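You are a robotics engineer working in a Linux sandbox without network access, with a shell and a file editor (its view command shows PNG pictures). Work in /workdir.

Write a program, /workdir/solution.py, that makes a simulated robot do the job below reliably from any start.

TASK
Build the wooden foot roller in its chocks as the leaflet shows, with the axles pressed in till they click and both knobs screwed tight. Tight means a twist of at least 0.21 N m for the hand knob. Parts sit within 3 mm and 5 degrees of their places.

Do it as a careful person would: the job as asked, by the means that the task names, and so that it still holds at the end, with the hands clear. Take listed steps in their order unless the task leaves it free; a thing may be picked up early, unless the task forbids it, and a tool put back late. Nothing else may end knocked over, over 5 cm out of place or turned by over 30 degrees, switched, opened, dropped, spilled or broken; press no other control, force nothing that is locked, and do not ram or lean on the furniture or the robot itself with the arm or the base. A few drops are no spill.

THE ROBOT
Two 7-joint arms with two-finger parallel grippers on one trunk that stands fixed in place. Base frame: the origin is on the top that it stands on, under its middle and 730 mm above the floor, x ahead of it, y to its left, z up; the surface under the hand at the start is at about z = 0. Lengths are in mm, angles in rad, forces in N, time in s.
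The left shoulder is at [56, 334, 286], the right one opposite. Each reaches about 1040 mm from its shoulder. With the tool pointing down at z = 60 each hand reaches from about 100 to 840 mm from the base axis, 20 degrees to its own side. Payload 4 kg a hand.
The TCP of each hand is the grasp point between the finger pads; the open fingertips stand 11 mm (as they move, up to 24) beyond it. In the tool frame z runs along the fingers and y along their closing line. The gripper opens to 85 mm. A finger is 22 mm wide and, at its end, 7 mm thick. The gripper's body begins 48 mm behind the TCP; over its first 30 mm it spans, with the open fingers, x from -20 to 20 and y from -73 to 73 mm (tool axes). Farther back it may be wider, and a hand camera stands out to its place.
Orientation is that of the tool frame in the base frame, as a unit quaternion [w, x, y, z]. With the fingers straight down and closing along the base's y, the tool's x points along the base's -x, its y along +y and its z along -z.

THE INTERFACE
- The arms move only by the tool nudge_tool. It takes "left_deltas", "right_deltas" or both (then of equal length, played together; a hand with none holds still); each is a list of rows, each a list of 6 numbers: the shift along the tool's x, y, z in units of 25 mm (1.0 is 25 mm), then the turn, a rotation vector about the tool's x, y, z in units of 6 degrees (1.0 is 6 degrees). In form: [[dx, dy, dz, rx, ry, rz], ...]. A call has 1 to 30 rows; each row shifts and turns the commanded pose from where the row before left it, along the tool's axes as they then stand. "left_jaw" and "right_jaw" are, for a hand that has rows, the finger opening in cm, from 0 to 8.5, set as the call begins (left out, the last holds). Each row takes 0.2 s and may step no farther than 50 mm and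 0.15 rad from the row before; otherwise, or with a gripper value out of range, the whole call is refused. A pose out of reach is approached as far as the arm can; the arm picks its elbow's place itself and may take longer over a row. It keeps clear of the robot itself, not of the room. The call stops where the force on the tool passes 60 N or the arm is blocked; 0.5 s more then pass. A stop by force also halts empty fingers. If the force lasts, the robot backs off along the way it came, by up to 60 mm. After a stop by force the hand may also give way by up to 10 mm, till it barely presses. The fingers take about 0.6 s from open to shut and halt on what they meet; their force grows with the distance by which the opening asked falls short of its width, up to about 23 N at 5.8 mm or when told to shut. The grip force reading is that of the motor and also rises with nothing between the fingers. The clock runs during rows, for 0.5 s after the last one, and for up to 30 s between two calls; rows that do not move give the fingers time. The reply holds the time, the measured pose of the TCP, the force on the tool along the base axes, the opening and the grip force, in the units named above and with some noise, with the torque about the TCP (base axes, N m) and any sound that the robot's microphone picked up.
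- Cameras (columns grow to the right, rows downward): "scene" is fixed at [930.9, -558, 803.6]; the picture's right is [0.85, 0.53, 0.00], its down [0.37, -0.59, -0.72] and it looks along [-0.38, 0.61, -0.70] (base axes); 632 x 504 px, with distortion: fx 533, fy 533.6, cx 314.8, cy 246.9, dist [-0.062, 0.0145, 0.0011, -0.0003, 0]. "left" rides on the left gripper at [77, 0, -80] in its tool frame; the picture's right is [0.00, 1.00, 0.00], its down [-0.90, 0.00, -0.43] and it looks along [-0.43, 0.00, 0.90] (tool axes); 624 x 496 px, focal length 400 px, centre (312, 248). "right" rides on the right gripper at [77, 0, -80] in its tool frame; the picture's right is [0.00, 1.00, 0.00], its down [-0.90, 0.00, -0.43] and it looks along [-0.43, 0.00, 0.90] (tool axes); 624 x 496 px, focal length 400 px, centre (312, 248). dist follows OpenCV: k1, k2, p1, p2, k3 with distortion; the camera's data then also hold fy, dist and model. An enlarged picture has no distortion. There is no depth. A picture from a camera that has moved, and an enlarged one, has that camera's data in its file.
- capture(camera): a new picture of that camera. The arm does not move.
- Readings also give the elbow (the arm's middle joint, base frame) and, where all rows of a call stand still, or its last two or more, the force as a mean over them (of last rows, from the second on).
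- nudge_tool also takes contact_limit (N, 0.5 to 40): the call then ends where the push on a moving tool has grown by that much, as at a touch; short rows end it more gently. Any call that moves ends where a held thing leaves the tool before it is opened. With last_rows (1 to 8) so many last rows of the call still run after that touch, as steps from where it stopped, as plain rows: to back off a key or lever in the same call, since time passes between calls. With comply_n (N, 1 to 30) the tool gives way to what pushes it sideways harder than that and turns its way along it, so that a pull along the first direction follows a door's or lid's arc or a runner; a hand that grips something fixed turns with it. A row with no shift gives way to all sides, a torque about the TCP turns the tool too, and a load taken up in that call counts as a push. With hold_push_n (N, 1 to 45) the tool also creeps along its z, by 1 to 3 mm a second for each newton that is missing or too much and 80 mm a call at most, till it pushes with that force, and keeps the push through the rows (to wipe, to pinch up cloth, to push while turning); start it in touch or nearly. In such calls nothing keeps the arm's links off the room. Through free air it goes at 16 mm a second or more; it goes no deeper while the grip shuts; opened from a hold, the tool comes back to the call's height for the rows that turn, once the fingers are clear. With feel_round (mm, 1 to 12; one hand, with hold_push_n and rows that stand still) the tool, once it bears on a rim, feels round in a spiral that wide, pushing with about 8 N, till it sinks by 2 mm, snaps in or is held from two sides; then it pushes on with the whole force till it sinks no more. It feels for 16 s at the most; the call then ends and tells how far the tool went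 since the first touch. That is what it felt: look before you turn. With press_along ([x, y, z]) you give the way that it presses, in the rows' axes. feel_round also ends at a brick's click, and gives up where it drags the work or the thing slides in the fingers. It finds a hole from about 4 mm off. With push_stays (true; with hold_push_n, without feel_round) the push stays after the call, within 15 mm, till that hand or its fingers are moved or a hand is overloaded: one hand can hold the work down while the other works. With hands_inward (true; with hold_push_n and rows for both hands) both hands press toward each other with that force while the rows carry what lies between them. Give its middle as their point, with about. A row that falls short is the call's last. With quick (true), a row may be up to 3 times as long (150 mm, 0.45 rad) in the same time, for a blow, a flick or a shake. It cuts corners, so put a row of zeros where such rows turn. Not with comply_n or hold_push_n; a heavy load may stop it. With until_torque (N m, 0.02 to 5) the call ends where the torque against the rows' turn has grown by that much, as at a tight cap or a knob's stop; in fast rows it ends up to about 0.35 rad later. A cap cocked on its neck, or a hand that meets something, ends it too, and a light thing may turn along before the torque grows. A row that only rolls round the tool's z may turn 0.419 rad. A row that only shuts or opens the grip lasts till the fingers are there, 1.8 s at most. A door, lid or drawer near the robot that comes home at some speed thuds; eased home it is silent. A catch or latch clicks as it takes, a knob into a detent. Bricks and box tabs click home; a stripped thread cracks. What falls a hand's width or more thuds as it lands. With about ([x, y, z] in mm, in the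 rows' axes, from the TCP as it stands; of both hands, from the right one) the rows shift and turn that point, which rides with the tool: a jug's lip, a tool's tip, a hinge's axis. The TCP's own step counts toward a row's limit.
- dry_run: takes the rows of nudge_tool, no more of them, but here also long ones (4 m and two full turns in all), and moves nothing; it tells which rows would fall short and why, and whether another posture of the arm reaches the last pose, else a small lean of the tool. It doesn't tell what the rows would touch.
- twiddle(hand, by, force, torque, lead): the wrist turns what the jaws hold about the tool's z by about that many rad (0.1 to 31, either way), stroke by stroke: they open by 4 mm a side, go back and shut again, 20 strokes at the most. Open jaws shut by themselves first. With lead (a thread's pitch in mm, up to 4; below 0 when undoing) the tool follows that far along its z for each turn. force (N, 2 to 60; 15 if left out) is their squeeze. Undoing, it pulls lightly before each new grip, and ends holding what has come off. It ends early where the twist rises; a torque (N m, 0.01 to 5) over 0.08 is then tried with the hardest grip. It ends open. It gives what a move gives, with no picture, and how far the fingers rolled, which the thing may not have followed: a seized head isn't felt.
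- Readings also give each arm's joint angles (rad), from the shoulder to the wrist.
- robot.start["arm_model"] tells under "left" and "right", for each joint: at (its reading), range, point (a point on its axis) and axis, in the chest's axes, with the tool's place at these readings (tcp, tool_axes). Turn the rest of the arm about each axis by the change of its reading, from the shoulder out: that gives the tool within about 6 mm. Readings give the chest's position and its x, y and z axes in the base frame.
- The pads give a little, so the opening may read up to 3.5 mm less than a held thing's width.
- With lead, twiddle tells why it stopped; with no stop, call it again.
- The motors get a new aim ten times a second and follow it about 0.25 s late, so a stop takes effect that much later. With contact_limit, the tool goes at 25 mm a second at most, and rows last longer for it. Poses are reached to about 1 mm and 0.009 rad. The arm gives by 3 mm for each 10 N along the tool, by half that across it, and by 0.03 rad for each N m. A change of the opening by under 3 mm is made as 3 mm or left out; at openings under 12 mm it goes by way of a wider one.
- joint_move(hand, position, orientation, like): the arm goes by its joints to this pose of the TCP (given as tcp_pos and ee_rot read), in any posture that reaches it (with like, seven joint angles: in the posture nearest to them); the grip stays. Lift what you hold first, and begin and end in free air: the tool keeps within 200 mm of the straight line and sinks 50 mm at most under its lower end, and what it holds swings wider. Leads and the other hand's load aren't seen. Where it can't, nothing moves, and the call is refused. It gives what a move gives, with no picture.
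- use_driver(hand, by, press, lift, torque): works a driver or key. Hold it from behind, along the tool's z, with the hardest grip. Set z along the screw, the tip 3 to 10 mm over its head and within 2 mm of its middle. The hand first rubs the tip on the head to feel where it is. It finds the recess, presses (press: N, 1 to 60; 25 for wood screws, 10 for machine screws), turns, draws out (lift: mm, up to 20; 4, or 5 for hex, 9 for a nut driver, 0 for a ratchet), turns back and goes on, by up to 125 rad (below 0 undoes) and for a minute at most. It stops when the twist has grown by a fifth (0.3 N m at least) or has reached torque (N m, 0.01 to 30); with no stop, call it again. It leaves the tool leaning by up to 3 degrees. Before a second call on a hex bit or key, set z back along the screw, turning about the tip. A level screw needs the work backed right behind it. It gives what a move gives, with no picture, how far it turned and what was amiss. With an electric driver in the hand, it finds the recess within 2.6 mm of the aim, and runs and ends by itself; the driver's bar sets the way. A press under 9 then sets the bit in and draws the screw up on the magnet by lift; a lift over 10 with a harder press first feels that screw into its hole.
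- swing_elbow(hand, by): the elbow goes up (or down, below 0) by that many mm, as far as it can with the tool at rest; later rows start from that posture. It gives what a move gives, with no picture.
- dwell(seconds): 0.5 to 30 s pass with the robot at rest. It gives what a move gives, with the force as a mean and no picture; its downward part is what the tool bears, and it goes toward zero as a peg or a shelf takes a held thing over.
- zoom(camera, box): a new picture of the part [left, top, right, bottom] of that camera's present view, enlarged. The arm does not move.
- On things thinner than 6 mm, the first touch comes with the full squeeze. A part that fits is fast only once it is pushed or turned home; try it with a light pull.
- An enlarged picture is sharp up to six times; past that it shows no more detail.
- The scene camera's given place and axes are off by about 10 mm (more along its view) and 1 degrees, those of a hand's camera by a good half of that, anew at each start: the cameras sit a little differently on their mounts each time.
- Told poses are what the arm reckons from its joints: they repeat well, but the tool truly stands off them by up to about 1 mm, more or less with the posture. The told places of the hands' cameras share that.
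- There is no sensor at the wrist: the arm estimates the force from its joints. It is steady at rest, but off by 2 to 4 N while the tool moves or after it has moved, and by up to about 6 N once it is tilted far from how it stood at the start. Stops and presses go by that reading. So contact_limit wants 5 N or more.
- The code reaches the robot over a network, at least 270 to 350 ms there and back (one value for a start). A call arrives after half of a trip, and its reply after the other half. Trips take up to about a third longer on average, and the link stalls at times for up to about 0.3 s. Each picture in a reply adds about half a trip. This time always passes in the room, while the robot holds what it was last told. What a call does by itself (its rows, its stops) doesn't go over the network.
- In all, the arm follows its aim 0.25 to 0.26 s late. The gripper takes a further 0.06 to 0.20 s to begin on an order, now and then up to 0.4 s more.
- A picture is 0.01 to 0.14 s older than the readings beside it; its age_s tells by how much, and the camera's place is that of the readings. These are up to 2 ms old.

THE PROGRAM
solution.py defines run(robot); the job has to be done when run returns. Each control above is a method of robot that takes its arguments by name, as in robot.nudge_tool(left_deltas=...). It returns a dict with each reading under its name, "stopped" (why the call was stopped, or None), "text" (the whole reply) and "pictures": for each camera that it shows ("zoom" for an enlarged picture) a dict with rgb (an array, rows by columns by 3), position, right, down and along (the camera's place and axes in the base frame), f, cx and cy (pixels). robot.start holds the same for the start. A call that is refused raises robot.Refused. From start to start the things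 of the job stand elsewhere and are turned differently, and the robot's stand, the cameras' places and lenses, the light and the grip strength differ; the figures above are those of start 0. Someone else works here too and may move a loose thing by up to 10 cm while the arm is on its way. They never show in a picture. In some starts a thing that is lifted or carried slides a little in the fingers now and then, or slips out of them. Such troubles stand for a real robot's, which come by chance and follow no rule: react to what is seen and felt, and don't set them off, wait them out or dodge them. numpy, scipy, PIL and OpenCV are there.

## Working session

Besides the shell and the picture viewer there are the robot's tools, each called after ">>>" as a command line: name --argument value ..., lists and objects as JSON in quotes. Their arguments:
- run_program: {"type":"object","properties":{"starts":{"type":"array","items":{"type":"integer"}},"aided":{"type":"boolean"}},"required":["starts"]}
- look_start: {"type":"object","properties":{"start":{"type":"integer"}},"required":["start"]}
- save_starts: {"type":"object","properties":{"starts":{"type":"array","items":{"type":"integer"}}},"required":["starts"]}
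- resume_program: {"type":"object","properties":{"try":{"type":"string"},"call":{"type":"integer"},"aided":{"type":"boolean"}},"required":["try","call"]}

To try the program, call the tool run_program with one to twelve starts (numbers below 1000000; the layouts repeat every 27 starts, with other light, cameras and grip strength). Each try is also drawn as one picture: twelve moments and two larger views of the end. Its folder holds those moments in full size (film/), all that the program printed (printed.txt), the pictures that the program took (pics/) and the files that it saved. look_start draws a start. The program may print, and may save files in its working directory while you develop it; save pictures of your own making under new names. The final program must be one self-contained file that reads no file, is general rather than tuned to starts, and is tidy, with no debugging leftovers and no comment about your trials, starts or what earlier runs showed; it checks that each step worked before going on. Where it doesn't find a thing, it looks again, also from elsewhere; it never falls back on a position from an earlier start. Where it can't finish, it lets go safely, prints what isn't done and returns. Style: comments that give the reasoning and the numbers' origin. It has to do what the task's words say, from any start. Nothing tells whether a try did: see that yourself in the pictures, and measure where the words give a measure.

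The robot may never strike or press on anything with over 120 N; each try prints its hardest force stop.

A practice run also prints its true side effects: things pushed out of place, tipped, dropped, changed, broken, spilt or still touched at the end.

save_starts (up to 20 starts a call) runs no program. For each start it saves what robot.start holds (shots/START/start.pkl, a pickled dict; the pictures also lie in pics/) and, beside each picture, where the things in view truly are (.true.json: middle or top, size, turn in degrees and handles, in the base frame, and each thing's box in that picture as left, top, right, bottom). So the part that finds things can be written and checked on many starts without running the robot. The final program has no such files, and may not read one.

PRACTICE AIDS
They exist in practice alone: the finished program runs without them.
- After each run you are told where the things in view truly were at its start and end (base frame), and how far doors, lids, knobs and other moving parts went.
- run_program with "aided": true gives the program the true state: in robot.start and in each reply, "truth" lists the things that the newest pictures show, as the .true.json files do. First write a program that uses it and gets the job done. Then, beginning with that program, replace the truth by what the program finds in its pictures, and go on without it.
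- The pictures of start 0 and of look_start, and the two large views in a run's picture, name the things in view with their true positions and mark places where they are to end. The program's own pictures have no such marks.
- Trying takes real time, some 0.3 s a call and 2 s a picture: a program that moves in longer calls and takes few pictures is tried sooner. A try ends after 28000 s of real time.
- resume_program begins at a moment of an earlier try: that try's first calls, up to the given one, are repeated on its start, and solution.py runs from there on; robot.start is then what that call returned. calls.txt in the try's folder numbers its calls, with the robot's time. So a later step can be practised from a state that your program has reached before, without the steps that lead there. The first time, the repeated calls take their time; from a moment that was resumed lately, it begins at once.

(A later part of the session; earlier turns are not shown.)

View /workdir/tmp/a.png

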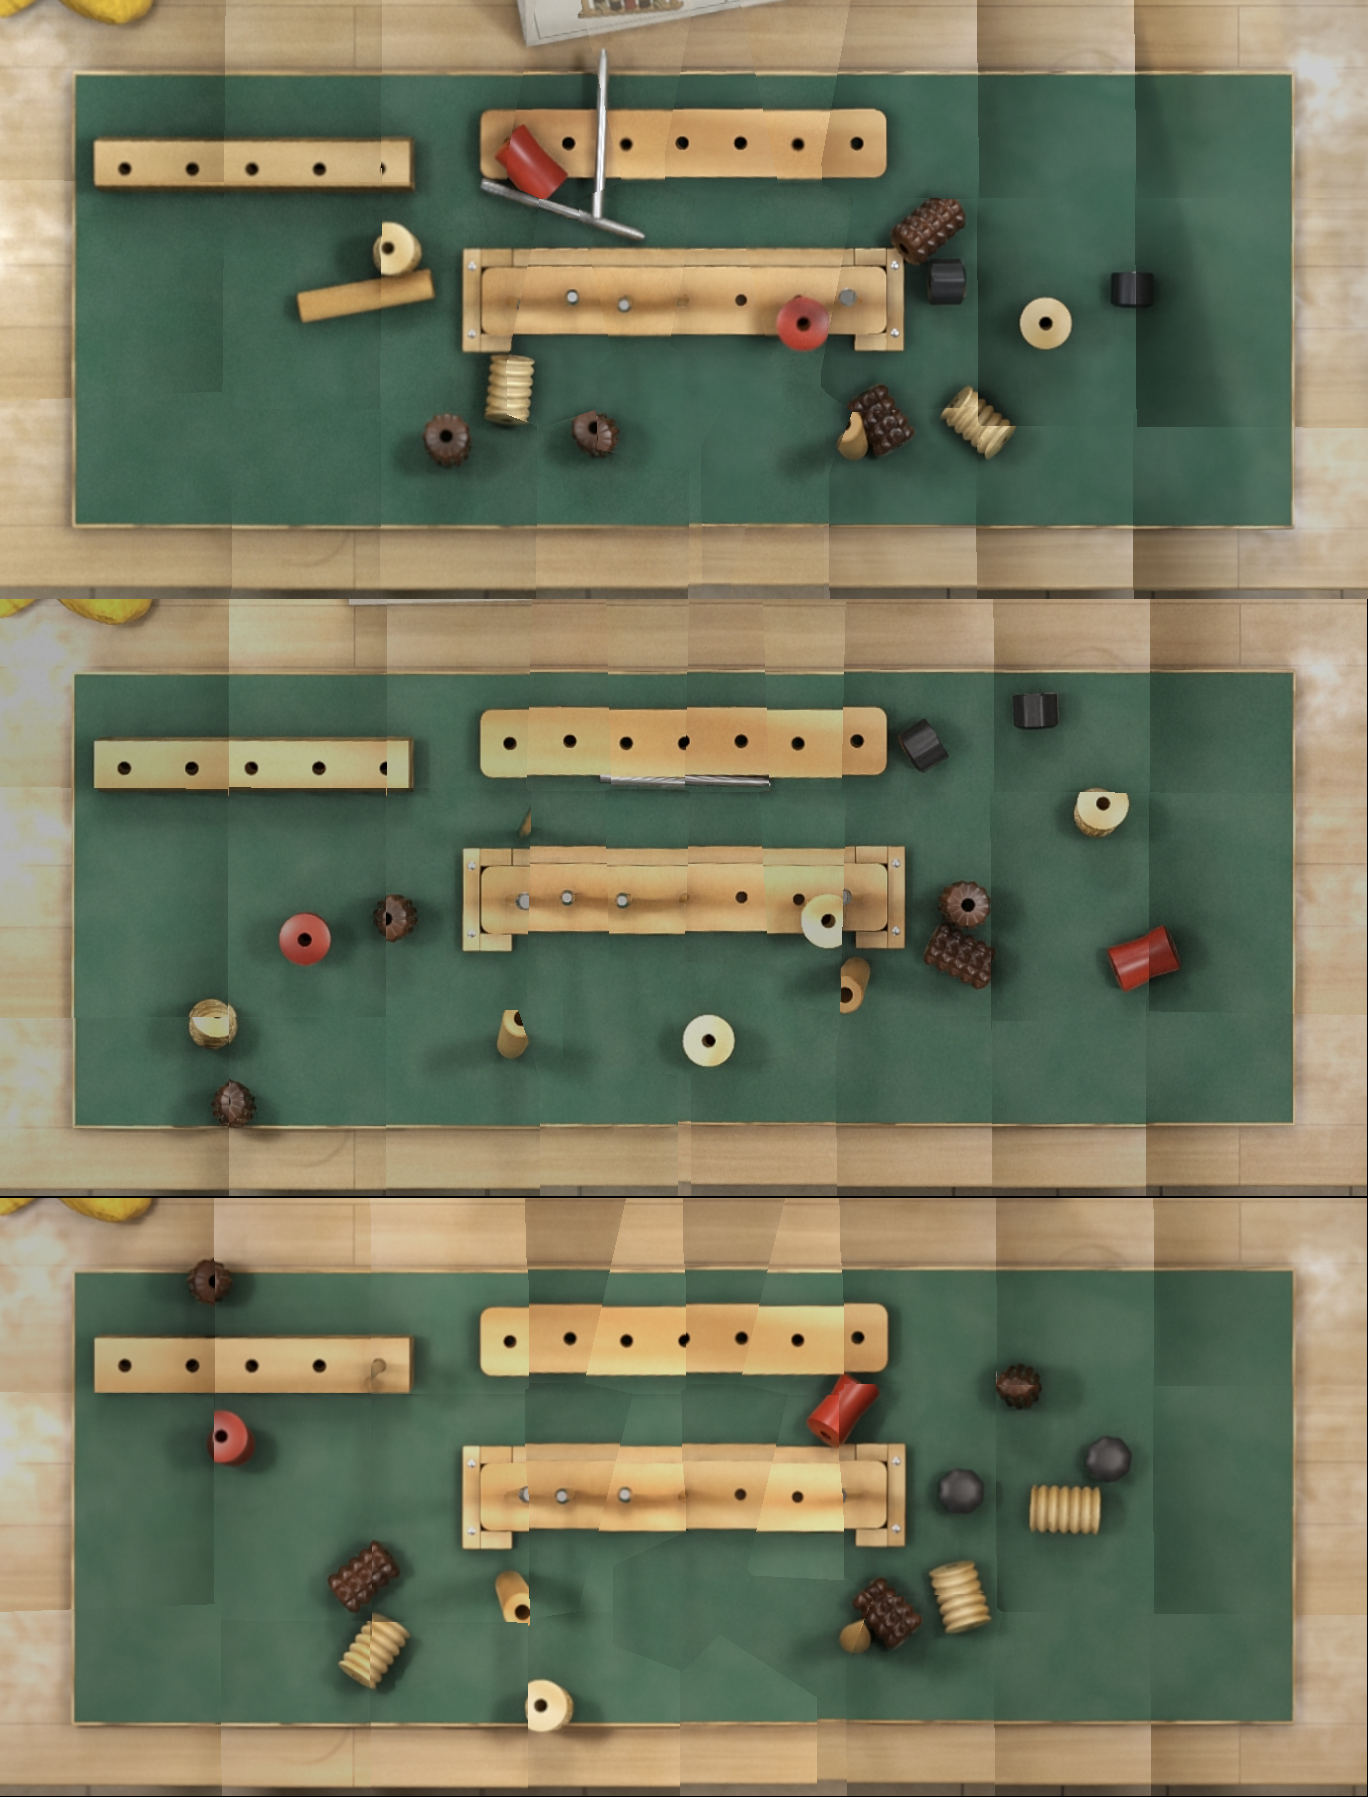

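```bash
cd /workdir && ls && wc -l src/*.py && cat src/00_head.py src/10_view.py
```

```text
__pycache__
build.sh
dev
pics
runs
shots
solution.py
src
start0
tmp
tools_m.py
   89 src/00_head.py
  283 src/10_view.py
  308 src/20_parts.py
  215 src/30_arm.py
   59 src/40_room.py
  413 src/50_job.py
 1367 total
"""Builds the wooden foot roller as its leaflet shows.

Lengths are in mm and angles in degrees, in the robot's base frame, unless a name or a comment says otherwise.
"""
import collections
import functools
import itertools

import cv2
import numpy as np
from scipy import ndimage
from scipy.optimize import least_squares
from scipy.spatial.transform import Rotation

# ---------------------------------------------------------------------------
# The kit. Its sizes are measured from pictures; where things stand is found anew each time.
# ---------------------------------------------------------------------------

MAT_TOP = 12.0
MAT_SIZE = (856.0, 316.0)          # the chocks are screwed to the middle of the mat's board
CHOCKS_SIZE = (312.0, 74.0)
RAIL_SIZE = (284.0, 46.0)
RAIL_THICKNESS = 16.0
RAIL_TOP = MAT_TOP + RAIL_THICKNESS
PITCH = 40.0
AXLE_PLACES = (-80.0, -40.0, 0.0, 40.0, 80.0)
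ROD_PLACE = 122.0
TOP_PLACES = (-ROD_PLACE,) + AXLE_PLACES + (ROD_PLACE,)
BASE_HOLE_RADIUS = 4.0
TOP_HOLE_RADIUS = 4.55
BORE_RADIUS = 4.3
ROD_TOP = 152.0
AXLE_TOP = 136.0                   # the same in the stand and, pressed home, in the rail
STAND_SIZE = (220.0, 37.0)
STAND_TOP = 36.0
STAND_HOLE_RADIUS = 4.4
STAND_PLACES = (-90.0, -45.0, 0.0, 45.0, 90.0)

# The round parts, each with its radius and its length.
ROLLERS = ("ribbed", "studded", "waisted")
SIZES = {**{kind: (16.0, 46.0) for kind in ROLLERS}, "spacer": (10.0, 94.0), "knob": (16.0, 24.0), "axle": (4.0, 120.0)}
RIB_PITCH = 46.0 / 6

# The leaflet's steps 2 to 7. A slot is a kind of part, its place along the base rail and the height of its underside.
Slot = collections.namedtuple("Slot", "kind place bottom")
LOWER_ROLLERS = ("ribbed", "studded", "waisted", "studded", "ribbed")
UPPER_ROLLERS = ("studded", "ribbed", "waisted", "ribbed", "studded")
SPACER_TOP = RAIL_TOP + SIZES["spacer"][1]
STEPS = {
    "axles": [Slot("axle", place, AXLE_TOP - SIZES["axle"][1]) for place in AXLE_PLACES],
    "lower rollers": [Slot(kind, place, RAIL_TOP) for kind, place in zip(LOWER_ROLLERS, AXLE_PLACES)],
    "upper rollers": [Slot(kind, place, RAIL_TOP + SIZES[kind][1]) for kind, place in zip(UPPER_ROLLERS, AXLE_PLACES)],
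    "spacers": [Slot("spacer", place, RAIL_TOP) for place in (-ROD_PLACE, ROD_PLACE)],
    "top rail": [Slot("rail", 0.0, SPACER_TOP)],
    "knobs": [Slot("knob", place, SPACER_TOP + RAIL_THICKNESS) for place in (-ROD_PLACE, ROD_PLACE)],
}
KNOB_CUP = 6.7                     # how far a rod goes into a knob before their threads meet
THREAD_PITCH = 1.25                # M8

GREEN = 0.17   # log(green / red) is 0.2 to 0.45 on the mat, about 0 on the knobs and under 0 on all else

# ---------------------------------------------------------------------------
# The hand, in its tool frame
# ---------------------------------------------------------------------------

CAMERA_POS = np.array([77.0, 0.0, -79.4])
CAMERA_AXES = Rotation.from_euler("zy", [90, -25.48], degrees=True).as_matrix()   # right, down, along
PALM = 48.0                        # how far behind the TCP the body begins
WRIST = 310.0                      # how far behind the TCP the wrist bends
GRIP_DEPTH = 16.0                  # how far beyond the TCP the pads take a part: 8 mm short of their ends
SLIDE = 8.0                        # how far a part may slide down in the fingers and still be held


def fingertip(gap):
    """How far the fingertips stand beyond the TCP: they swing on 57 mm links, from 11 mm when wide open."""
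    return float(np.sqrt(57.15 ** 2 - (gap / 2 - 5.1) ** 2) - 32.2)


def finger_hulls(gap):
    """The corners of the fingers and their links, as four convex pieces."""
    g, tip = gap / 2, fingertip(gap)
    knuckle = 60 + 0.155 * gap
    finger = [(11, g, tip), (11, g + 7, tip), (11, g + 15, tip - 36), (11, g, tip - 38)]
    links = [(13, g, tip - 38), (13, g + 15, tip - 36), (14, g + 32, tip - 42), (16, knuckle, -78), (20, 8, -78),
             (20, g - 2, tip - 46)]
    return [np.array([(sx * x, sy * y, z) for x, y, z in piece for sx in (-1, 1)], float)
            for piece in (finger, links) for sy in (-1, 1)]


# ---------------------------------------------------------------------------
# Pictures
# ---------------------------------------------------------------------------

def unit(degrees):
    """The level unit vector(s) at this bearing."""
    a = np.radians(degrees)
    return np.stack([np.cos(a), np.sin(a), np.zeros_like(a)], -1)


def bearing(v):
    return float(np.degrees(np.arctan2(v[1], v[0])))


def level(v):
    """The level length of a vector."""
    return float(np.hypot(v[0], v[1]))


def at_height(p, z):
    return np.array([p[0], p[1], z], float)


def wrap(degrees, period=360.0):
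    return (degrees + period / 2) % period - period / 2


def nearest_rotation(m):
    u, _, vt = np.linalg.svd(m)
    return u @ vt


class View:
    """One picture of a hand's camera, with the camera's corrected place."""

    def __init__(self, picture, gap, fix=np.zeros(6)):
        self.rgb = np.asarray(picture["rgb"], np.float32)
        self.red = np.ascontiguousarray(self.rgb[..., 0])   # wood, paint and stain all reflect red best
        soft = cv2.GaussianBlur(self.rgb, (0, 0), 0.8) + 6.0
        self.green = np.log(soft[..., 1] / soft[..., 0])
        mat = soft[..., 1][self.green > GREEN]
        self.light = float(np.median(mat)) if mat.size > 2000 else 105.0   # the mat's green, as a yardstick for brightness
        self.told_rot = nearest_rotation(np.array([picture[k] for k in ("right", "down", "along")], float).T)
        self.told_pos = np.array(picture["position"], float)
        self.f = float(picture["f"])
        self.centre = np.array([picture["cx"], picture["cy"]], float)
        # The camera's axes are told ten times finer than the tool's quaternion, so the tool's come from them.
        self.tool_rot = self.told_rot @ CAMERA_AXES.T
        self.tool_pos = self.told_pos - self.tool_rot @ CAMERA_POS
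        self.gap = gap
        self.correct(fix)

    def correct(self, fix):
        """Applies the mount's error: a shift (mm) and a rotation vector (rad) in the camera's axes."""
        self.pos = self.told_pos + self.told_rot @ fix[:3]
        self.rot = self.told_rot @ Rotation.from_rotvec(fix[3:]).as_matrix()
        self._open = None

    def pixel(self, points):
        q = (np.asarray(points, float) - self.pos) @ self.rot
        return q[..., :2] / np.maximum(q[..., 2:], 1.0) * self.f + self.centre

    def ray(self, pixels):
        q = (np.asarray(pixels, float) - self.centre) / self.f
        return np.concatenate([q, np.ones_like(q[..., :1])], -1) @ self.rot.T

    def drop(self, point, z):
        """Where the line of sight through a point meets the height z."""
        d = np.asarray(point, float) - self.pos
        return self.pos + d * (z - self.pos[2]) / d[..., 2:]

    def sample(self, points, image):
        uv = self.pixel(points).astype(np.float32)
        grid = uv.reshape(-1, uv.shape[-2], 2) if uv.ndim > 1 else uv.reshape(1, 1, 2)
        out = cv2.remap(image, grid, None, cv2.INTER_LINEAR, borderMode=cv2.BORDER_CONSTANT)
        return out.reshape(uv.shape[:-1] + image.shape[2:])

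    def sees(self, points):
        """Whether points fall in the picture and clear of the hand's own fingers."""
        if self._open is None:
            mask = np.ones(self.red.shape, np.uint8)
            for corners in finger_hulls(self.gap):
                uv = self.pixel(self.tool_pos + corners @ self.tool_rot.T)
                cv2.fillConvexPoly(mask, cv2.convexHull(np.clip(uv, -1e4, 1e4).astype(np.int32)), 0)
            self._open = cv2.erode(mask, np.ones((7, 7), np.uint8)).astype(np.float32)
        return self.sample(points, self._open) > 0.99

    def mm_per_pixel(self, point):
        return float(np.linalg.norm(point - self.pos)) / self.f

    def plan(self, z, step=1.0, reach=480.0):
        """The points of a level grid at the height z that covers what the picture shows near the camera."""
        h, w = self.red.shape
        rays = self.ray([[0, 0], [w, 0], [w, h], [0, h]])
        rays[:, 2] = np.minimum(rays[:, 2], -0.05)
        xy = (rays * (z - self.pos[2]) / rays[:, 2:])[:, :2].clip(-reach, reach) + self.pos[:2]
        x, y = np.meshgrid(*(np.arange(a, b + step, step) for a, b in zip(xy.min(0), xy.max(0))), indexing="ij")
        return np.dstack([x, y, np.full_like(x, z)])


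def patch(centre, half, step=1.0):
    """The points of a level square grid round a point."""
    x, y = np.meshgrid(*[np.arange(-half, half + step, step)] * 2, indexing="ij")
    return np.dstack([x, y, 0 * x]) + centre


def peaks(score, least, apart):
    """The indices of a map's local maxima over a threshold, best first."""
    top = (score >= least) & (score >= ndimage.maximum_filter(score, apart))
    return sorted(zip(*np.nonzero(top)), key=lambda ij: -score[ij])


def dark_spots(view, grid, least=0.25):
    """The points of a 1 mm grid where something the size of a bore is darker than all round it, darkest first."""
    shade = np.log(view.sample(grid, view.red) + 8.0)
    inside = cv2.GaussianBlur(shade, (0, 0), 1.6)
    outside = cv2.GaussianBlur(shade, (0, 0), 1.2)
    ring = np.stack([np.roll(outside, np.rint(7 * u[:2]).astype(int), (0, 1)) for u in unit(np.arange(0, 360, 30))])
    # The second darkest of twelve places on the ring counts, so that a rod may cross it.
    score = (np.partition(ring, 1, axis=0)[1] - inside) * view.sees(grid)
    return [grid[ij] for ij in peaks(score, least, 7)]


def fit_circle(view, centre, radius, slack=2.0, sign=1, gamma=1.0):
    """Fits a level circle to the edge round a dark spot (a bright one with sign -1).

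    Gives its middle, its radius and the share of the rim that lies on it within half a pixel or 0.3 mm.
    """
    spokes = unit(np.arange(0, 360, 7.5))
    middle = np.array(centre, float)
    pixel = view.mm_per_pixel(middle)
    tolerance = max(0.3, 0.5 * pixel)
    fitted = radius
    for reach in (slack, 0.6 * slack, 0.4 * slack):
        steps = np.arange(max(radius - reach - 1, 0.2), radius + reach + 1, 0.05)
        profile = view.sample(middle + spokes[:, None] * steps[:, None], view.red) ** gamma
        slope = sign * ndimage.gaussian_filter1d(profile, 12 * pixel + 2, axis=1, order=1, mode="nearest")
        slope[:, np.abs(steps - radius) > reach + 0.3] = -np.inf
        edge = steps[slope.argmax(1)]
        terms = np.c_[spokes[:, :2], np.ones(len(spokes))]
        weight = np.ones(len(spokes))
        for _ in range(8):
            fit = np.linalg.lstsq(terms * weight[:, None], edge * weight, rcond=None)[0]
            miss = edge - terms @ fit
            weight = 1 / (1 + (miss / tolerance) ** 2)
        middle[:2] += fit[:2]
        fitted = fit[2]
    return middle, float(fitted), float(np.mean(np.abs(miss) < tolerance))


def triangulate(sightings):
    """The point nearest to the lines of sight of (view, point on the line) pairs."""
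    normal, right = np.zeros((3, 3)), np.zeros(3)
    for view, point in sightings:
        d = (point - view.pos) / np.linalg.norm(point - view.pos)
        across = np.eye(3) - np.outer(d, d)
        normal += across
        right += across @ view.pos
    return np.linalg.solve(normal, right)


# ---------------------------------------------------------------------------
# The rails, by their holes
# ---------------------------------------------------------------------------

class Rail:
    """The place of a rail or of the axles' stand: the middle of its top face and the bearing of its length."""

    def __init__(self, middle, angle):
        self.middle = np.array(middle, float)
        self.angle = 90 + wrap(angle - 90, 180)   # a rail is the same both ways round; its length points left

    def point(self, along, ahead=0.0, z=None):
        p = self.middle + along * unit(self.angle) + ahead * unit(self.angle - 90)
        return p if z is None else at_height(p, z)

    def local(self, points):
        """Gives (along, ahead) of points."""
        d = np.asarray(points) - self.middle
        return d @ unit(self.angle), d @ unit(self.angle - 90)

    def covers(self, points, size, margin=0.0):
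        along, ahead = self.local(points)
        return (np.abs(along) < size[0] / 2 + margin) & (np.abs(ahead) < size[1] / 2 + margin)

    def corners(self, size, low, high):
        return np.array([self.point(s * size[0] / 2, t * size[1] / 2, z) for s in (-1, 1) for t in (-1, 1) for z in (low, high)])

    @staticmethod
    def through(places, points):
        """The rail whose holes at these places along it lie nearest to the points."""
        slope, middle = np.polyfit(places, np.array(points), 1)
        way = unit(bearing(slope))
        return Rail(np.mean(points, 0) - np.mean(places) * way, bearing(slope))


def measure_hole(view, guess, radius, slack=2.0):
    """The middle of a hole of this radius in wood near the guess, or None."""
    if not view.sees(guess + (radius + 2) * unit(np.arange(0, 360, 45))).all():
        return None
    middle, fitted, share = fit_circle(view, guess, radius, slack)
    ring = view.sample(middle + (radius + 2) * unit(np.arange(0, 360, 30)), view.red)
    core = view.sample(middle + 0.4 * radius * unit(np.arange(0, 360, 60)), view.red)
    good = share > 0.85 and abs(fitted - radius) < 0.8 and core.mean() < 0.6 * np.median(ring)
    return middle if good else None


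def hole_rows(view, z, radius):
    """Rows of holes 40 mm apart at the height z, each as a list of (whole pitches from its first, middle)."""
    holes = [measure_hole(view, spot, radius) for spot in dark_spots(view, view.plan(z))]
    holes = np.array([h for h in holes if h is not None]).reshape(-1, 3)
    rows = {}
    for a, b in itertools.combinations(holes, 2):
        if abs(level(b - a) - PITCH) > 1.6:
            continue
        way = (b - a) / level(b - a)
        along, aside = (holes - a) @ way, np.cross(holes - a, way)[:, 2]
        count = np.rint(along / level(b - a))
        # The allowance grows with the distance, and takes in the outer holes' 2 mm wider pitch.
        on = (np.abs(aside) < 1 + 0.02 * np.abs(along)) & (np.abs(along - count * level(b - a)) < 2.5 + 0.02 * np.abs(along))
        members = np.nonzero(on & (np.abs(count) < 7))[0]
        members = members[np.argsort(count[members])]
        rows[frozenset(members)] = [(int(count[i] - count[members[0]]), holes[i]) for i in members]
    return sorted(rows.values(), key=len, reverse=True)


def find_base_rail(view):
    """The rail in the chocks: just five holes in a row, and the chocks' wood beside all its four corners."""
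    for row in hole_rows(view, RAIL_TOP, BASE_HOLE_RADIUS):
        if [n for n, _ in row] == [0, 1, 2, 3, 4]:
            rail = Rail.through(AXLE_PLACES, [p for _, p in row])
            corners = np.array([rail.point(s, t, 22) for s in (-137, 137) for t in (-29, 29)])
            if view.sees(corners).all() and (view.sample(corners, view.green) < GREEN / 2).all():
                return rail
    return None


def find_top_rail(view, z=RAIL_TOP):
    """The loose rail: seven holes in a row, of which the outer ones and three more must show."""
    for row in hole_rows(view, z, TOP_HOLE_RADIUS):
        if len(row) >= 5 and row[-1][0] == 6:
            return Rail.through([TOP_PLACES[n] for n, _ in row], [p for _, p in row])
    return None


def holes_near(view, rail, places, radius):
    """A rail's holes that show within half a pitch of where they are expected, by their places along it."""
    found = {}
    for place in places:
        for spot in dark_spots(view, patch(rail.point(place), 27)):
            middle = measure_hole(view, spot, radius) if level(spot - rail.point(place)) < 19 else None
            if middle is not None:
                found[place] = middle
    return found


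def adjust_camera(views, rail, fix):
    """Solves for the camera's mounting error and the base rail's place together (a bundle adjustment).

    Gives the error, the rail, how many views showed three holes or more, and the misfit in pixels.
    """
    sightings = []
    for view in views:
        view.correct(fix)
        holes = holes_near(view, rail, AXLE_PLACES, BASE_HOLE_RADIUS)
        if len(holes) >= 3:
            sightings.append((view, list(holes), view.pixel(np.array(list(holes.values())))))
    if not sightings:
        return fix, rail, 0, np.inf

    def misfit(x):
        guess = Rail([x[6], x[7], RAIL_TOP], x[8])
        parts = [x[:3] / 25, x[3:6] / 0.045]   # a weak pull to the told mount: five times its stated error per pixel
        for view, places, pixels in sightings:
            view.correct(x[:6])
            parts.append((view.pixel(np.array([guess.point(s) for s in places])) - pixels).ravel())
        return np.concatenate(parts)

    x = least_squares(misfit, np.r_[fix, rail.middle[:2], rail.angle], loss="soft_l1", f_scale=0.4, x_scale="jac").x
    error = float(np.sqrt(np.mean(misfit(x)[6:] ** 2)))
    return x[:6], Rail([x[6], x[7], RAIL_TOP], x[8]), len(sightings), error
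```

```bash
cd /workdir && cat src/20_parts.py
```

```text
# ---------------------------------------------------------------------------
# The loose parts
# ---------------------------------------------------------------------------

class Part:
    """A round part: its kind, its middle and, if it lies on its side, the bearing of its axis."""

    def __init__(self, kind, middle, lying=None):
        self.kind, self.middle, self.lying = kind, np.array(middle, float), lying
        self.radius, self.length = SIZES[kind]

    @property
    def axis(self):
        return np.array([0.0, 0.0, 1.0]) if self.lying is None else unit(self.lying)

    @property
    def top(self):
        return self.middle + [0, 0, self.length / 2 if self.lying is None else self.radius]

    @property
    def handle(self):
        """The point that is to come between the pads."""
        if self.lying is not None:   # the corner of a leaning fingertip is 13.5 mm lower, and must clear the ground
            return self.middle + [0, 0, 16.5 - self.radius]
        # An axle is taken deep, its top just under the palm, which then presses it home.
        return self.top - [0, 0, PALM + GRIP_DEPTH - 3 if self.kind == "axle" else 13]

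    def outline(self, grow=0.0):
        """Points round both its ends."""
        ring = (self.radius + grow) * unit(np.arange(0, 360, 15))
        if self.lying is not None:
            ring = ring[:, :1] * unit(self.lying + 90) + ring[:, 1:2] * [0, 0, 1]
        return np.concatenate([self.middle + ring + s * (self.length / 2 + grow) * self.axis for s in (-1, 1)])


def ground(base, point):
    """The height of what a part at this place rests on: the mat or the table."""
    return MAT_TOP if base.covers(point, MAT_SIZE, 5) else 0.0


def rim(view, bore):
    """The radius at which most spokes from a bore cross an edge, and how strong that edge is."""
    steps = np.arange(6.5, 21, 0.25)
    profile = np.log(view.sample(bore + unit(np.arange(0, 360, 10))[:, None] * steps[:, None], view.rgb) + 8)
    slope = 4 * np.linalg.norm(ndimage.gaussian_filter1d(profile, 2.5, axis=1, order=1, mode="nearest"), axis=2)
    strength = np.percentile(ndimage.maximum_filter1d(slope, 7, axis=1), 45, axis=0) * (steps >= 8.5)
    return steps[strength.argmax()], strength.max()


def bores(view):
    """The tops of upright rollers and spacers, as (kind, a point on the line of sight).

    All are measured at the height of a roller's top, where a spacer's 10 mm rim looks like 11 to 13.
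    A hole in a rail has no rim. The limits lie between the figures measured for each kind.
    """
    found = []
    for spot in dark_spots(view, view.plan(MAT_TOP + SIZES["ribbed"][1]), 0.3):
        bore, radius, share = fit_circle(view, spot, BORE_RADIUS)
        if share < 0.85 or not 3.5 < radius < 5.8 or not view.sees(bore + 9 * unit(np.arange(0, 360, 45))).all():
            continue
        red, green, blue = np.median(view.sample(bore + 7.8 * unit(np.arange(0, 360, 15)), view.rgb), 0) + 6
        edge, strength = rim(view, bore)
        if strength < 0.1 or not 10.4 < edge < 18.5 or green > 1.05 * red or blue < 0.5 * green:
            continue
        if np.log(red / green) + 0.5 * np.log(red / view.light) > 0.58 and red > 1.4 * green:
            kind = "waisted"
        elif green < 1.35 * view.light:
            kind = "studded"
        else:
            kind = "ribbed" if edge > 14.5 else "spacer"
        found.append((kind, bore))
    return found


def painted(view, solids, grid):
    """Which points of a grid the picture shows covered by these convex things, each given by its corners."""
    mask = np.zeros(view.red.shape, np.uint8)
    for corners in solids:
        if ((corners - view.pos) @ view.rot[:, 2]).min() > 20:
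            cv2.fillConvexPoly(mask, cv2.convexHull(np.clip(view.pixel(corners), -1e4, 1e4).astype(np.int32)), 255)
    return view.sample(grid, mask) > 127


def black_spots(view):
    """The knobs, as points at half their height: discs that are dark, and neither green nor brown."""
    grid = view.plan(MAT_TOP + SIZES["knob"][1] / 2, 2.0)
    colour, green = view.sample(grid, view.rgb) + 6, view.sample(grid, view.green)
    seen = view.sees(grid)
    black = seen & (green > -0.08) & (green < GREEN) & (colour[..., 1] < 1.5 * view.light)
    reach = ndimage.distance_transform_edt(ndimage.binary_closing(black)) * 2.0
    found = []
    for ij in peaks(cv2.GaussianBlur(reach, (0, 0), 2), 9.0, 13):
        round_it = grid[ij] + 30 * unit(np.arange(0, 360, 15))
        still_black = ndimage.map_coordinates(black, ((round_it - grid[0, 0])[:, :2] / 2).T, order=0)
        if reach[ij] < 21 and still_black.mean() < 0.2 and view.sees(round_it).mean() > 0.7:
            found.append(("knob", grid[ij]))
    return found


def agreed_parts(sightings, base, tolerance):
    """Upright parts that two views or more show at the same place, from (view, kind, point on the line of sight).

    The point is a part's top, or a knob's middle; its height follows from whether it stands on the mat or beside it.
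    """
    parts, sightings = [], list(sightings)
    while sightings:
        best = None
        for (view, kind, point), floor in itertools.product(sightings, (MAT_TOP, 0.0)):
            length = SIZES[kind][1]
            z = floor + (length / 2 if kind == "knob" else length)
            place = view.drop(point, z)
            if ground(base, place) != floor:
                continue
            near = [s for s in sightings if SIZES[s[1]] == SIZES[kind] and level(s[0].drop(s[2], z) - place) < tolerance]
            if best is None or len(near) > len(best[0]):
                best = near, z, floor + length / 2
        if best is None or len(best[0]) < 2:
            break
        near, z, half = best
        kinds = [kind for _, kind, _ in near]
        part = Part(max(kinds, key=kinds.count), at_height(np.median([v.drop(p, z) for v, _, p in near], 0), half))
        sightings = [s for s in sightings if not any(s is used for used in near)]
        if not base.covers(part.middle, CHOCKS_SIZE, -6) and all(level(part.middle - p.middle) > 20 for p in parts):
            parts.append(part)
    return parts


def upright_parts(views, base):
    return (agreed_parts([(v, *found) for v in views for found in bores(v)], base, 3.5)
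            + agreed_parts([(v, *found) for v in views for found in black_spots(v)], base, 7.0))


def fit_outline(views, corners, middle, reach=6.0):
    """Shifts and turns a convex thing on the mat, given by its corners, till its outline lies where the green ends.

    Gives the shift, the turn about `middle`, and the share of the outline in view that fits within 1 mm.
    """
    shift, turn, share = np.zeros(3), 0.0, 0.0
    top = corners[:, 2].max()
    for slack in (reach, reach, 3.0, 2.0, 1.5):
        placed = Rotation.from_euler("z", turn, degrees=True).apply(corners - middle) + middle + shift
        terms, misses, in_view = [], [], 0
        for view in views:
            hull = cv2.convexHull(view.drop(placed, top)[:, :2].astype(np.float32))[:, 0].astype(float)
            sides = np.roll(hull, -1, 0) - hull
            run = np.r_[0, np.cumsum(np.linalg.norm(sides, axis=1))]
            at = np.arange(0.5, run[-1], 1.5)
            side = np.searchsorted(run, at) - 1
            way = sides[side] / np.diff(run)[side, None]
            points = np.c_[hull[side] + way * (at - run[side])[:, None], np.full(len(at), top)]
            outward = np.c_[way[:, 1], -way[:, 0], np.zeros(len(at))]
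            steps = np.arange(-slack - 2, slack + 2.01, 0.1)
            line = points[:, None] + outward[:, None] * steps[:, None]
            profile, seen = view.sample(line, view.green), view.sees(line[:, [0, -1]]).all(1)
            slope = ndimage.gaussian_filter1d(np.clip(profile, -0.1, 0.3), 6, axis=1, order=1, mode="nearest")
            good = seen & (profile[:, 0] < GREEN) & (profile[:, -1] > GREEN)
            lever = np.cross(points - middle - shift, outward)[:, 2]
            terms.append(np.c_[outward[:, :2], np.radians(lever)][good])
            misses.append(steps[slope.argmax(1)][good])
            in_view += seen.sum()
        terms, misses = np.concatenate(terms), np.concatenate(misses)
        if len(misses) < 12:
            return shift, turn, 0.0
        # The fourth unknown lets the whole outline swell, as blur makes it; the last rows keep unseen ways at rest.
        terms = np.r_[np.c_[terms, np.ones(len(terms))], np.diag([0.3, 0.3, 0.3, 2.0])]
        misses, weight = np.r_[misses, np.zeros(4)], np.ones(len(terms))
        for _ in range(10):
            fit = np.linalg.lstsq(terms * weight[:, None], misses * weight, rcond=None)[0]
            weight[:-4] = 1 / np.sqrt(1 + ((misses - terms @ fit)[:-4] / 0.5) ** 2)
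        shift[:2] += fit[:2]
        turn += fit[2]
        share = np.sum(np.abs(misses - terms @ fit)[:-4] < 1.0) / in_view
    return shift, turn, float(share)


def bar_kernel(length, width, angle, step):
    """A level rectangle as weights that sum to one, on a grid of this step."""
    half = int(np.hypot(length, width) / 2 / step) + 1
    x, y = np.mgrid[-half:half + 1, -half:half + 1] * step
    along, across = x * unit(angle)[0] + y * unit(angle)[1], y * unit(angle)[0] - x * unit(angle)[1]
    weights = np.clip((length / 2 - np.abs(along)) / step + 0.5, 0, 1) * np.clip((width / 2 - np.abs(across)) / step + 0.5, 0, 1)
    return (weights / weights.sum()).astype(np.float32), along


def bar_mean(image, length, width, angle, step):
    return cv2.filter2D(image.astype(np.float32), -1, bar_kernel(length, width, angle, step)[0], borderType=cv2.BORDER_CONSTANT)


def mat_grid(base, z, step, margin=0.0):
    """A level grid over the mat, square to the base frame."""
    corners = base.corners(MAT_SIZE, z, z)
    x, y = np.meshgrid(*(np.arange(a - margin, b + margin, step) for a, b in zip(corners.min(0)[:2], corners.max(0)[:2])),
                       indexing="ij")
    return np.dstack([x, y, np.full_like(x, z)])


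def wood_map(views, grid):
    """The share of the views that show bright wood at each point of a grid."""
    seen = np.array([v.sees(grid) for v in views])
    wood = np.array([(v.sample(grid, v.green) < GREEN / 2) & (v.sample(grid, v.red) > 1.1 * v.light) for v in views])
    return (wood & seen).sum(0) / np.maximum(seen.sum(0), 1)


def find_bar(views, base, size, top, others):
    """The wooden bar of this size on the mat, away from the chocks and from other bars (each a place and a size)."""
    step = 3.0
    grid = mat_grid(base, top, step)
    wood = wood_map(views, grid) * base.covers(grid, MAT_SIZE, -3)
    for place, extent in [(base, CHOCKS_SIZE)] + others:
        wood[place.covers(grid, extent)] = 0
    best = 0.0, None
    for angle in np.arange(0, 180, 3.0):
        inside, wider = (bar_mean(wood, size[0] + extra, size[1] + extra, angle, step) for extra in (0, 30))
        score = inside - 0.5 * (wider * (size[0] + 30) * (size[1] + 30) / (size[0] * size[1]) - inside)
        ij = np.unravel_index(score.argmax(), score.shape)
        if score[ij] > best[0]:
            best = score[ij], Rail(grid[ij], angle)
    return refine_bar(views, best[1], size) if best[0] > 0.6 else None


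def refine_bar(views, bar, size):
    """The bar's place from its outline, or None if it isn't where it was thought to be."""
    shift, turn, share = fit_outline(views, bar.corners(size, MAT_TOP, bar.middle[2]), bar.middle)
    return Rail(bar.middle + shift, bar.angle + turn) if share > 0.45 else None


def sight_upright(view, part):
    """An upright part as a close picture shows it, within 12 mm of where it is thought to be; else None."""
    if part.kind == "knob":   # its side mirrors the mat, so only the rim of its domed top makes an outline
        shift, _, share = fit_outline([view], part.top - [0, 0, 3] + 15.5 * unit(np.arange(0, 360, 15)), part.middle, 9.0)
        return Part("knob", part.middle + shift) if share > 0.55 else None
    for spot in dark_spots(view, patch(part.top, 22)):
        bore, radius, share = fit_circle(view, spot, BORE_RADIUS)
        if level(bore - part.top) < 12 and share > 0.75 and abs(radius - BORE_RADIUS) < 0.8:
            return Part(part.kind, at_height(bore, part.middle[2]))
    return None


def likeness(view, base, grid, kind):
    """Which points of a grid have this kind's colour. Bare wood, steel and black are told only from the mat."""
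    red, green, blue = np.moveaxis(cv2.GaussianBlur(view.sample(grid, view.rgb), (0, 0), 0.8) + 6, -1, 0)
    if kind == "waisted":
        return (red > 1.6 * green) & (blue > 0.6 * green)
    if kind == "studded":
        return (red > 1.03 * green) & (red < 1.75 * green) & (blue > 0.62 * green) & (red < 1.05 * view.light)
    wooden = (red > 0.95 * green) & (red < 1.6 * green) & (blue > 0.45 * green) & (red > 0.8 * view.light)
    return wooden & base.covers(view.drop(grid, MAT_TOP), MAT_SIZE, -6)


def ribs(shade, angle, step):
    """How purely a lying ribbed roller's outline holds stripes of its pitch, which end at its sides (0 to 1)."""
    window, along = bar_kernel(SIZES["ribbed"][1], 26, angle, step)
    ripple = shade - bar_mean(shade, RIB_PITCH, step, angle, step)
    tone = sum(cv2.filter2D(ripple, -1, (window * wave(2 * np.pi * along / RIB_PITCH)).astype(np.float32)) ** 2
               for wave in (np.cos, np.sin))
    beside = np.minimum(*(ndimage.shift(tone, s * 32 / step * unit(angle + 90)[:2], order=1) for s in (-1, 1)))
    return np.sqrt(2 * np.maximum(tone - beside, 0) / (cv2.filter2D(ripple ** 2, -1, window) + 0.015 ** 2))


def lying_spots(view, base, kind, solids, near=None):
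    """Parts of this kind that lie on their side, as (score, part), best first, leaving out what known things cover.

    Without `near` the whole picture is searched coarsely, else 30 mm round that point finely.
    """
    radius, length = SIZES[kind]
    if near is None:
        step, turn = 1.5, 10
        grid = view.plan(MAT_TOP / 2 + radius, step, 250)
    else:
        step, turn = 1.0, 3
        grid = patch(near, length / 2 + 60)
    seen = view.sees(grid)
    free = seen & ~painted(view, solids, grid)
    like = likeness(view, base, grid, kind) & free
    shade = np.log(view.sample(grid, view.red) + 8)
    best, angles = np.zeros(like.shape), np.zeros(like.shape)
    area, wider = 2 * radius * length, (2 * radius + 14) * (length + 14)
    for angle in np.arange(0, 180, turn):
        inside = bar_mean(like, length, 2 * radius, angle, step)
        round_it = (bar_mean(like | ~seen, length + 14, 2 * radius + 14, angle, step) * wider - inside * area) / (wider - area)
        score = inside - round_it
        if kind == "ribbed":   # on the table, whose colour it has, only its ribs show it
            score = np.maximum(score, ribs(shade, angle, step) * (bar_mean(free, length, 2 * radius, angle, step) > 0.8))
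        angles[score > best] = angle
        best = np.maximum(best, score)
    found = []
    for ij in peaks(best, 0.5, int(30 / step)):
        middle = view.drop(grid[ij], ground(base, grid[ij]) + radius)
        if base.covers(middle, MAT_SIZE, 80) and (near is None or level(middle - near) < 30):
            found.append((float(best[ij]), Part(kind, middle, float(angles[ij]))))
    return found


def lying_parts(views, base, kind, solids, count):
    """Up to so many lying parts of this kind: those on which most views agree best."""
    spots = [spot for view in views for spot in lying_spots(view, base, kind, solids)]

    def support(part):
        return sum(score - 0.45 for score, other in spots
                   if level(other.middle - part.middle) < 14 and abs(wrap(other.lying - part.lying, 180)) < 25)

    parts = []
    for _, part in sorted(spots, key=lambda spot: -spot[0] - support(spot[1])):
        if support(part) > 0.15 and all(level(part.middle - other.middle) > 25 for other in parts):
            parts.append(part)
    return parts[:count]
```

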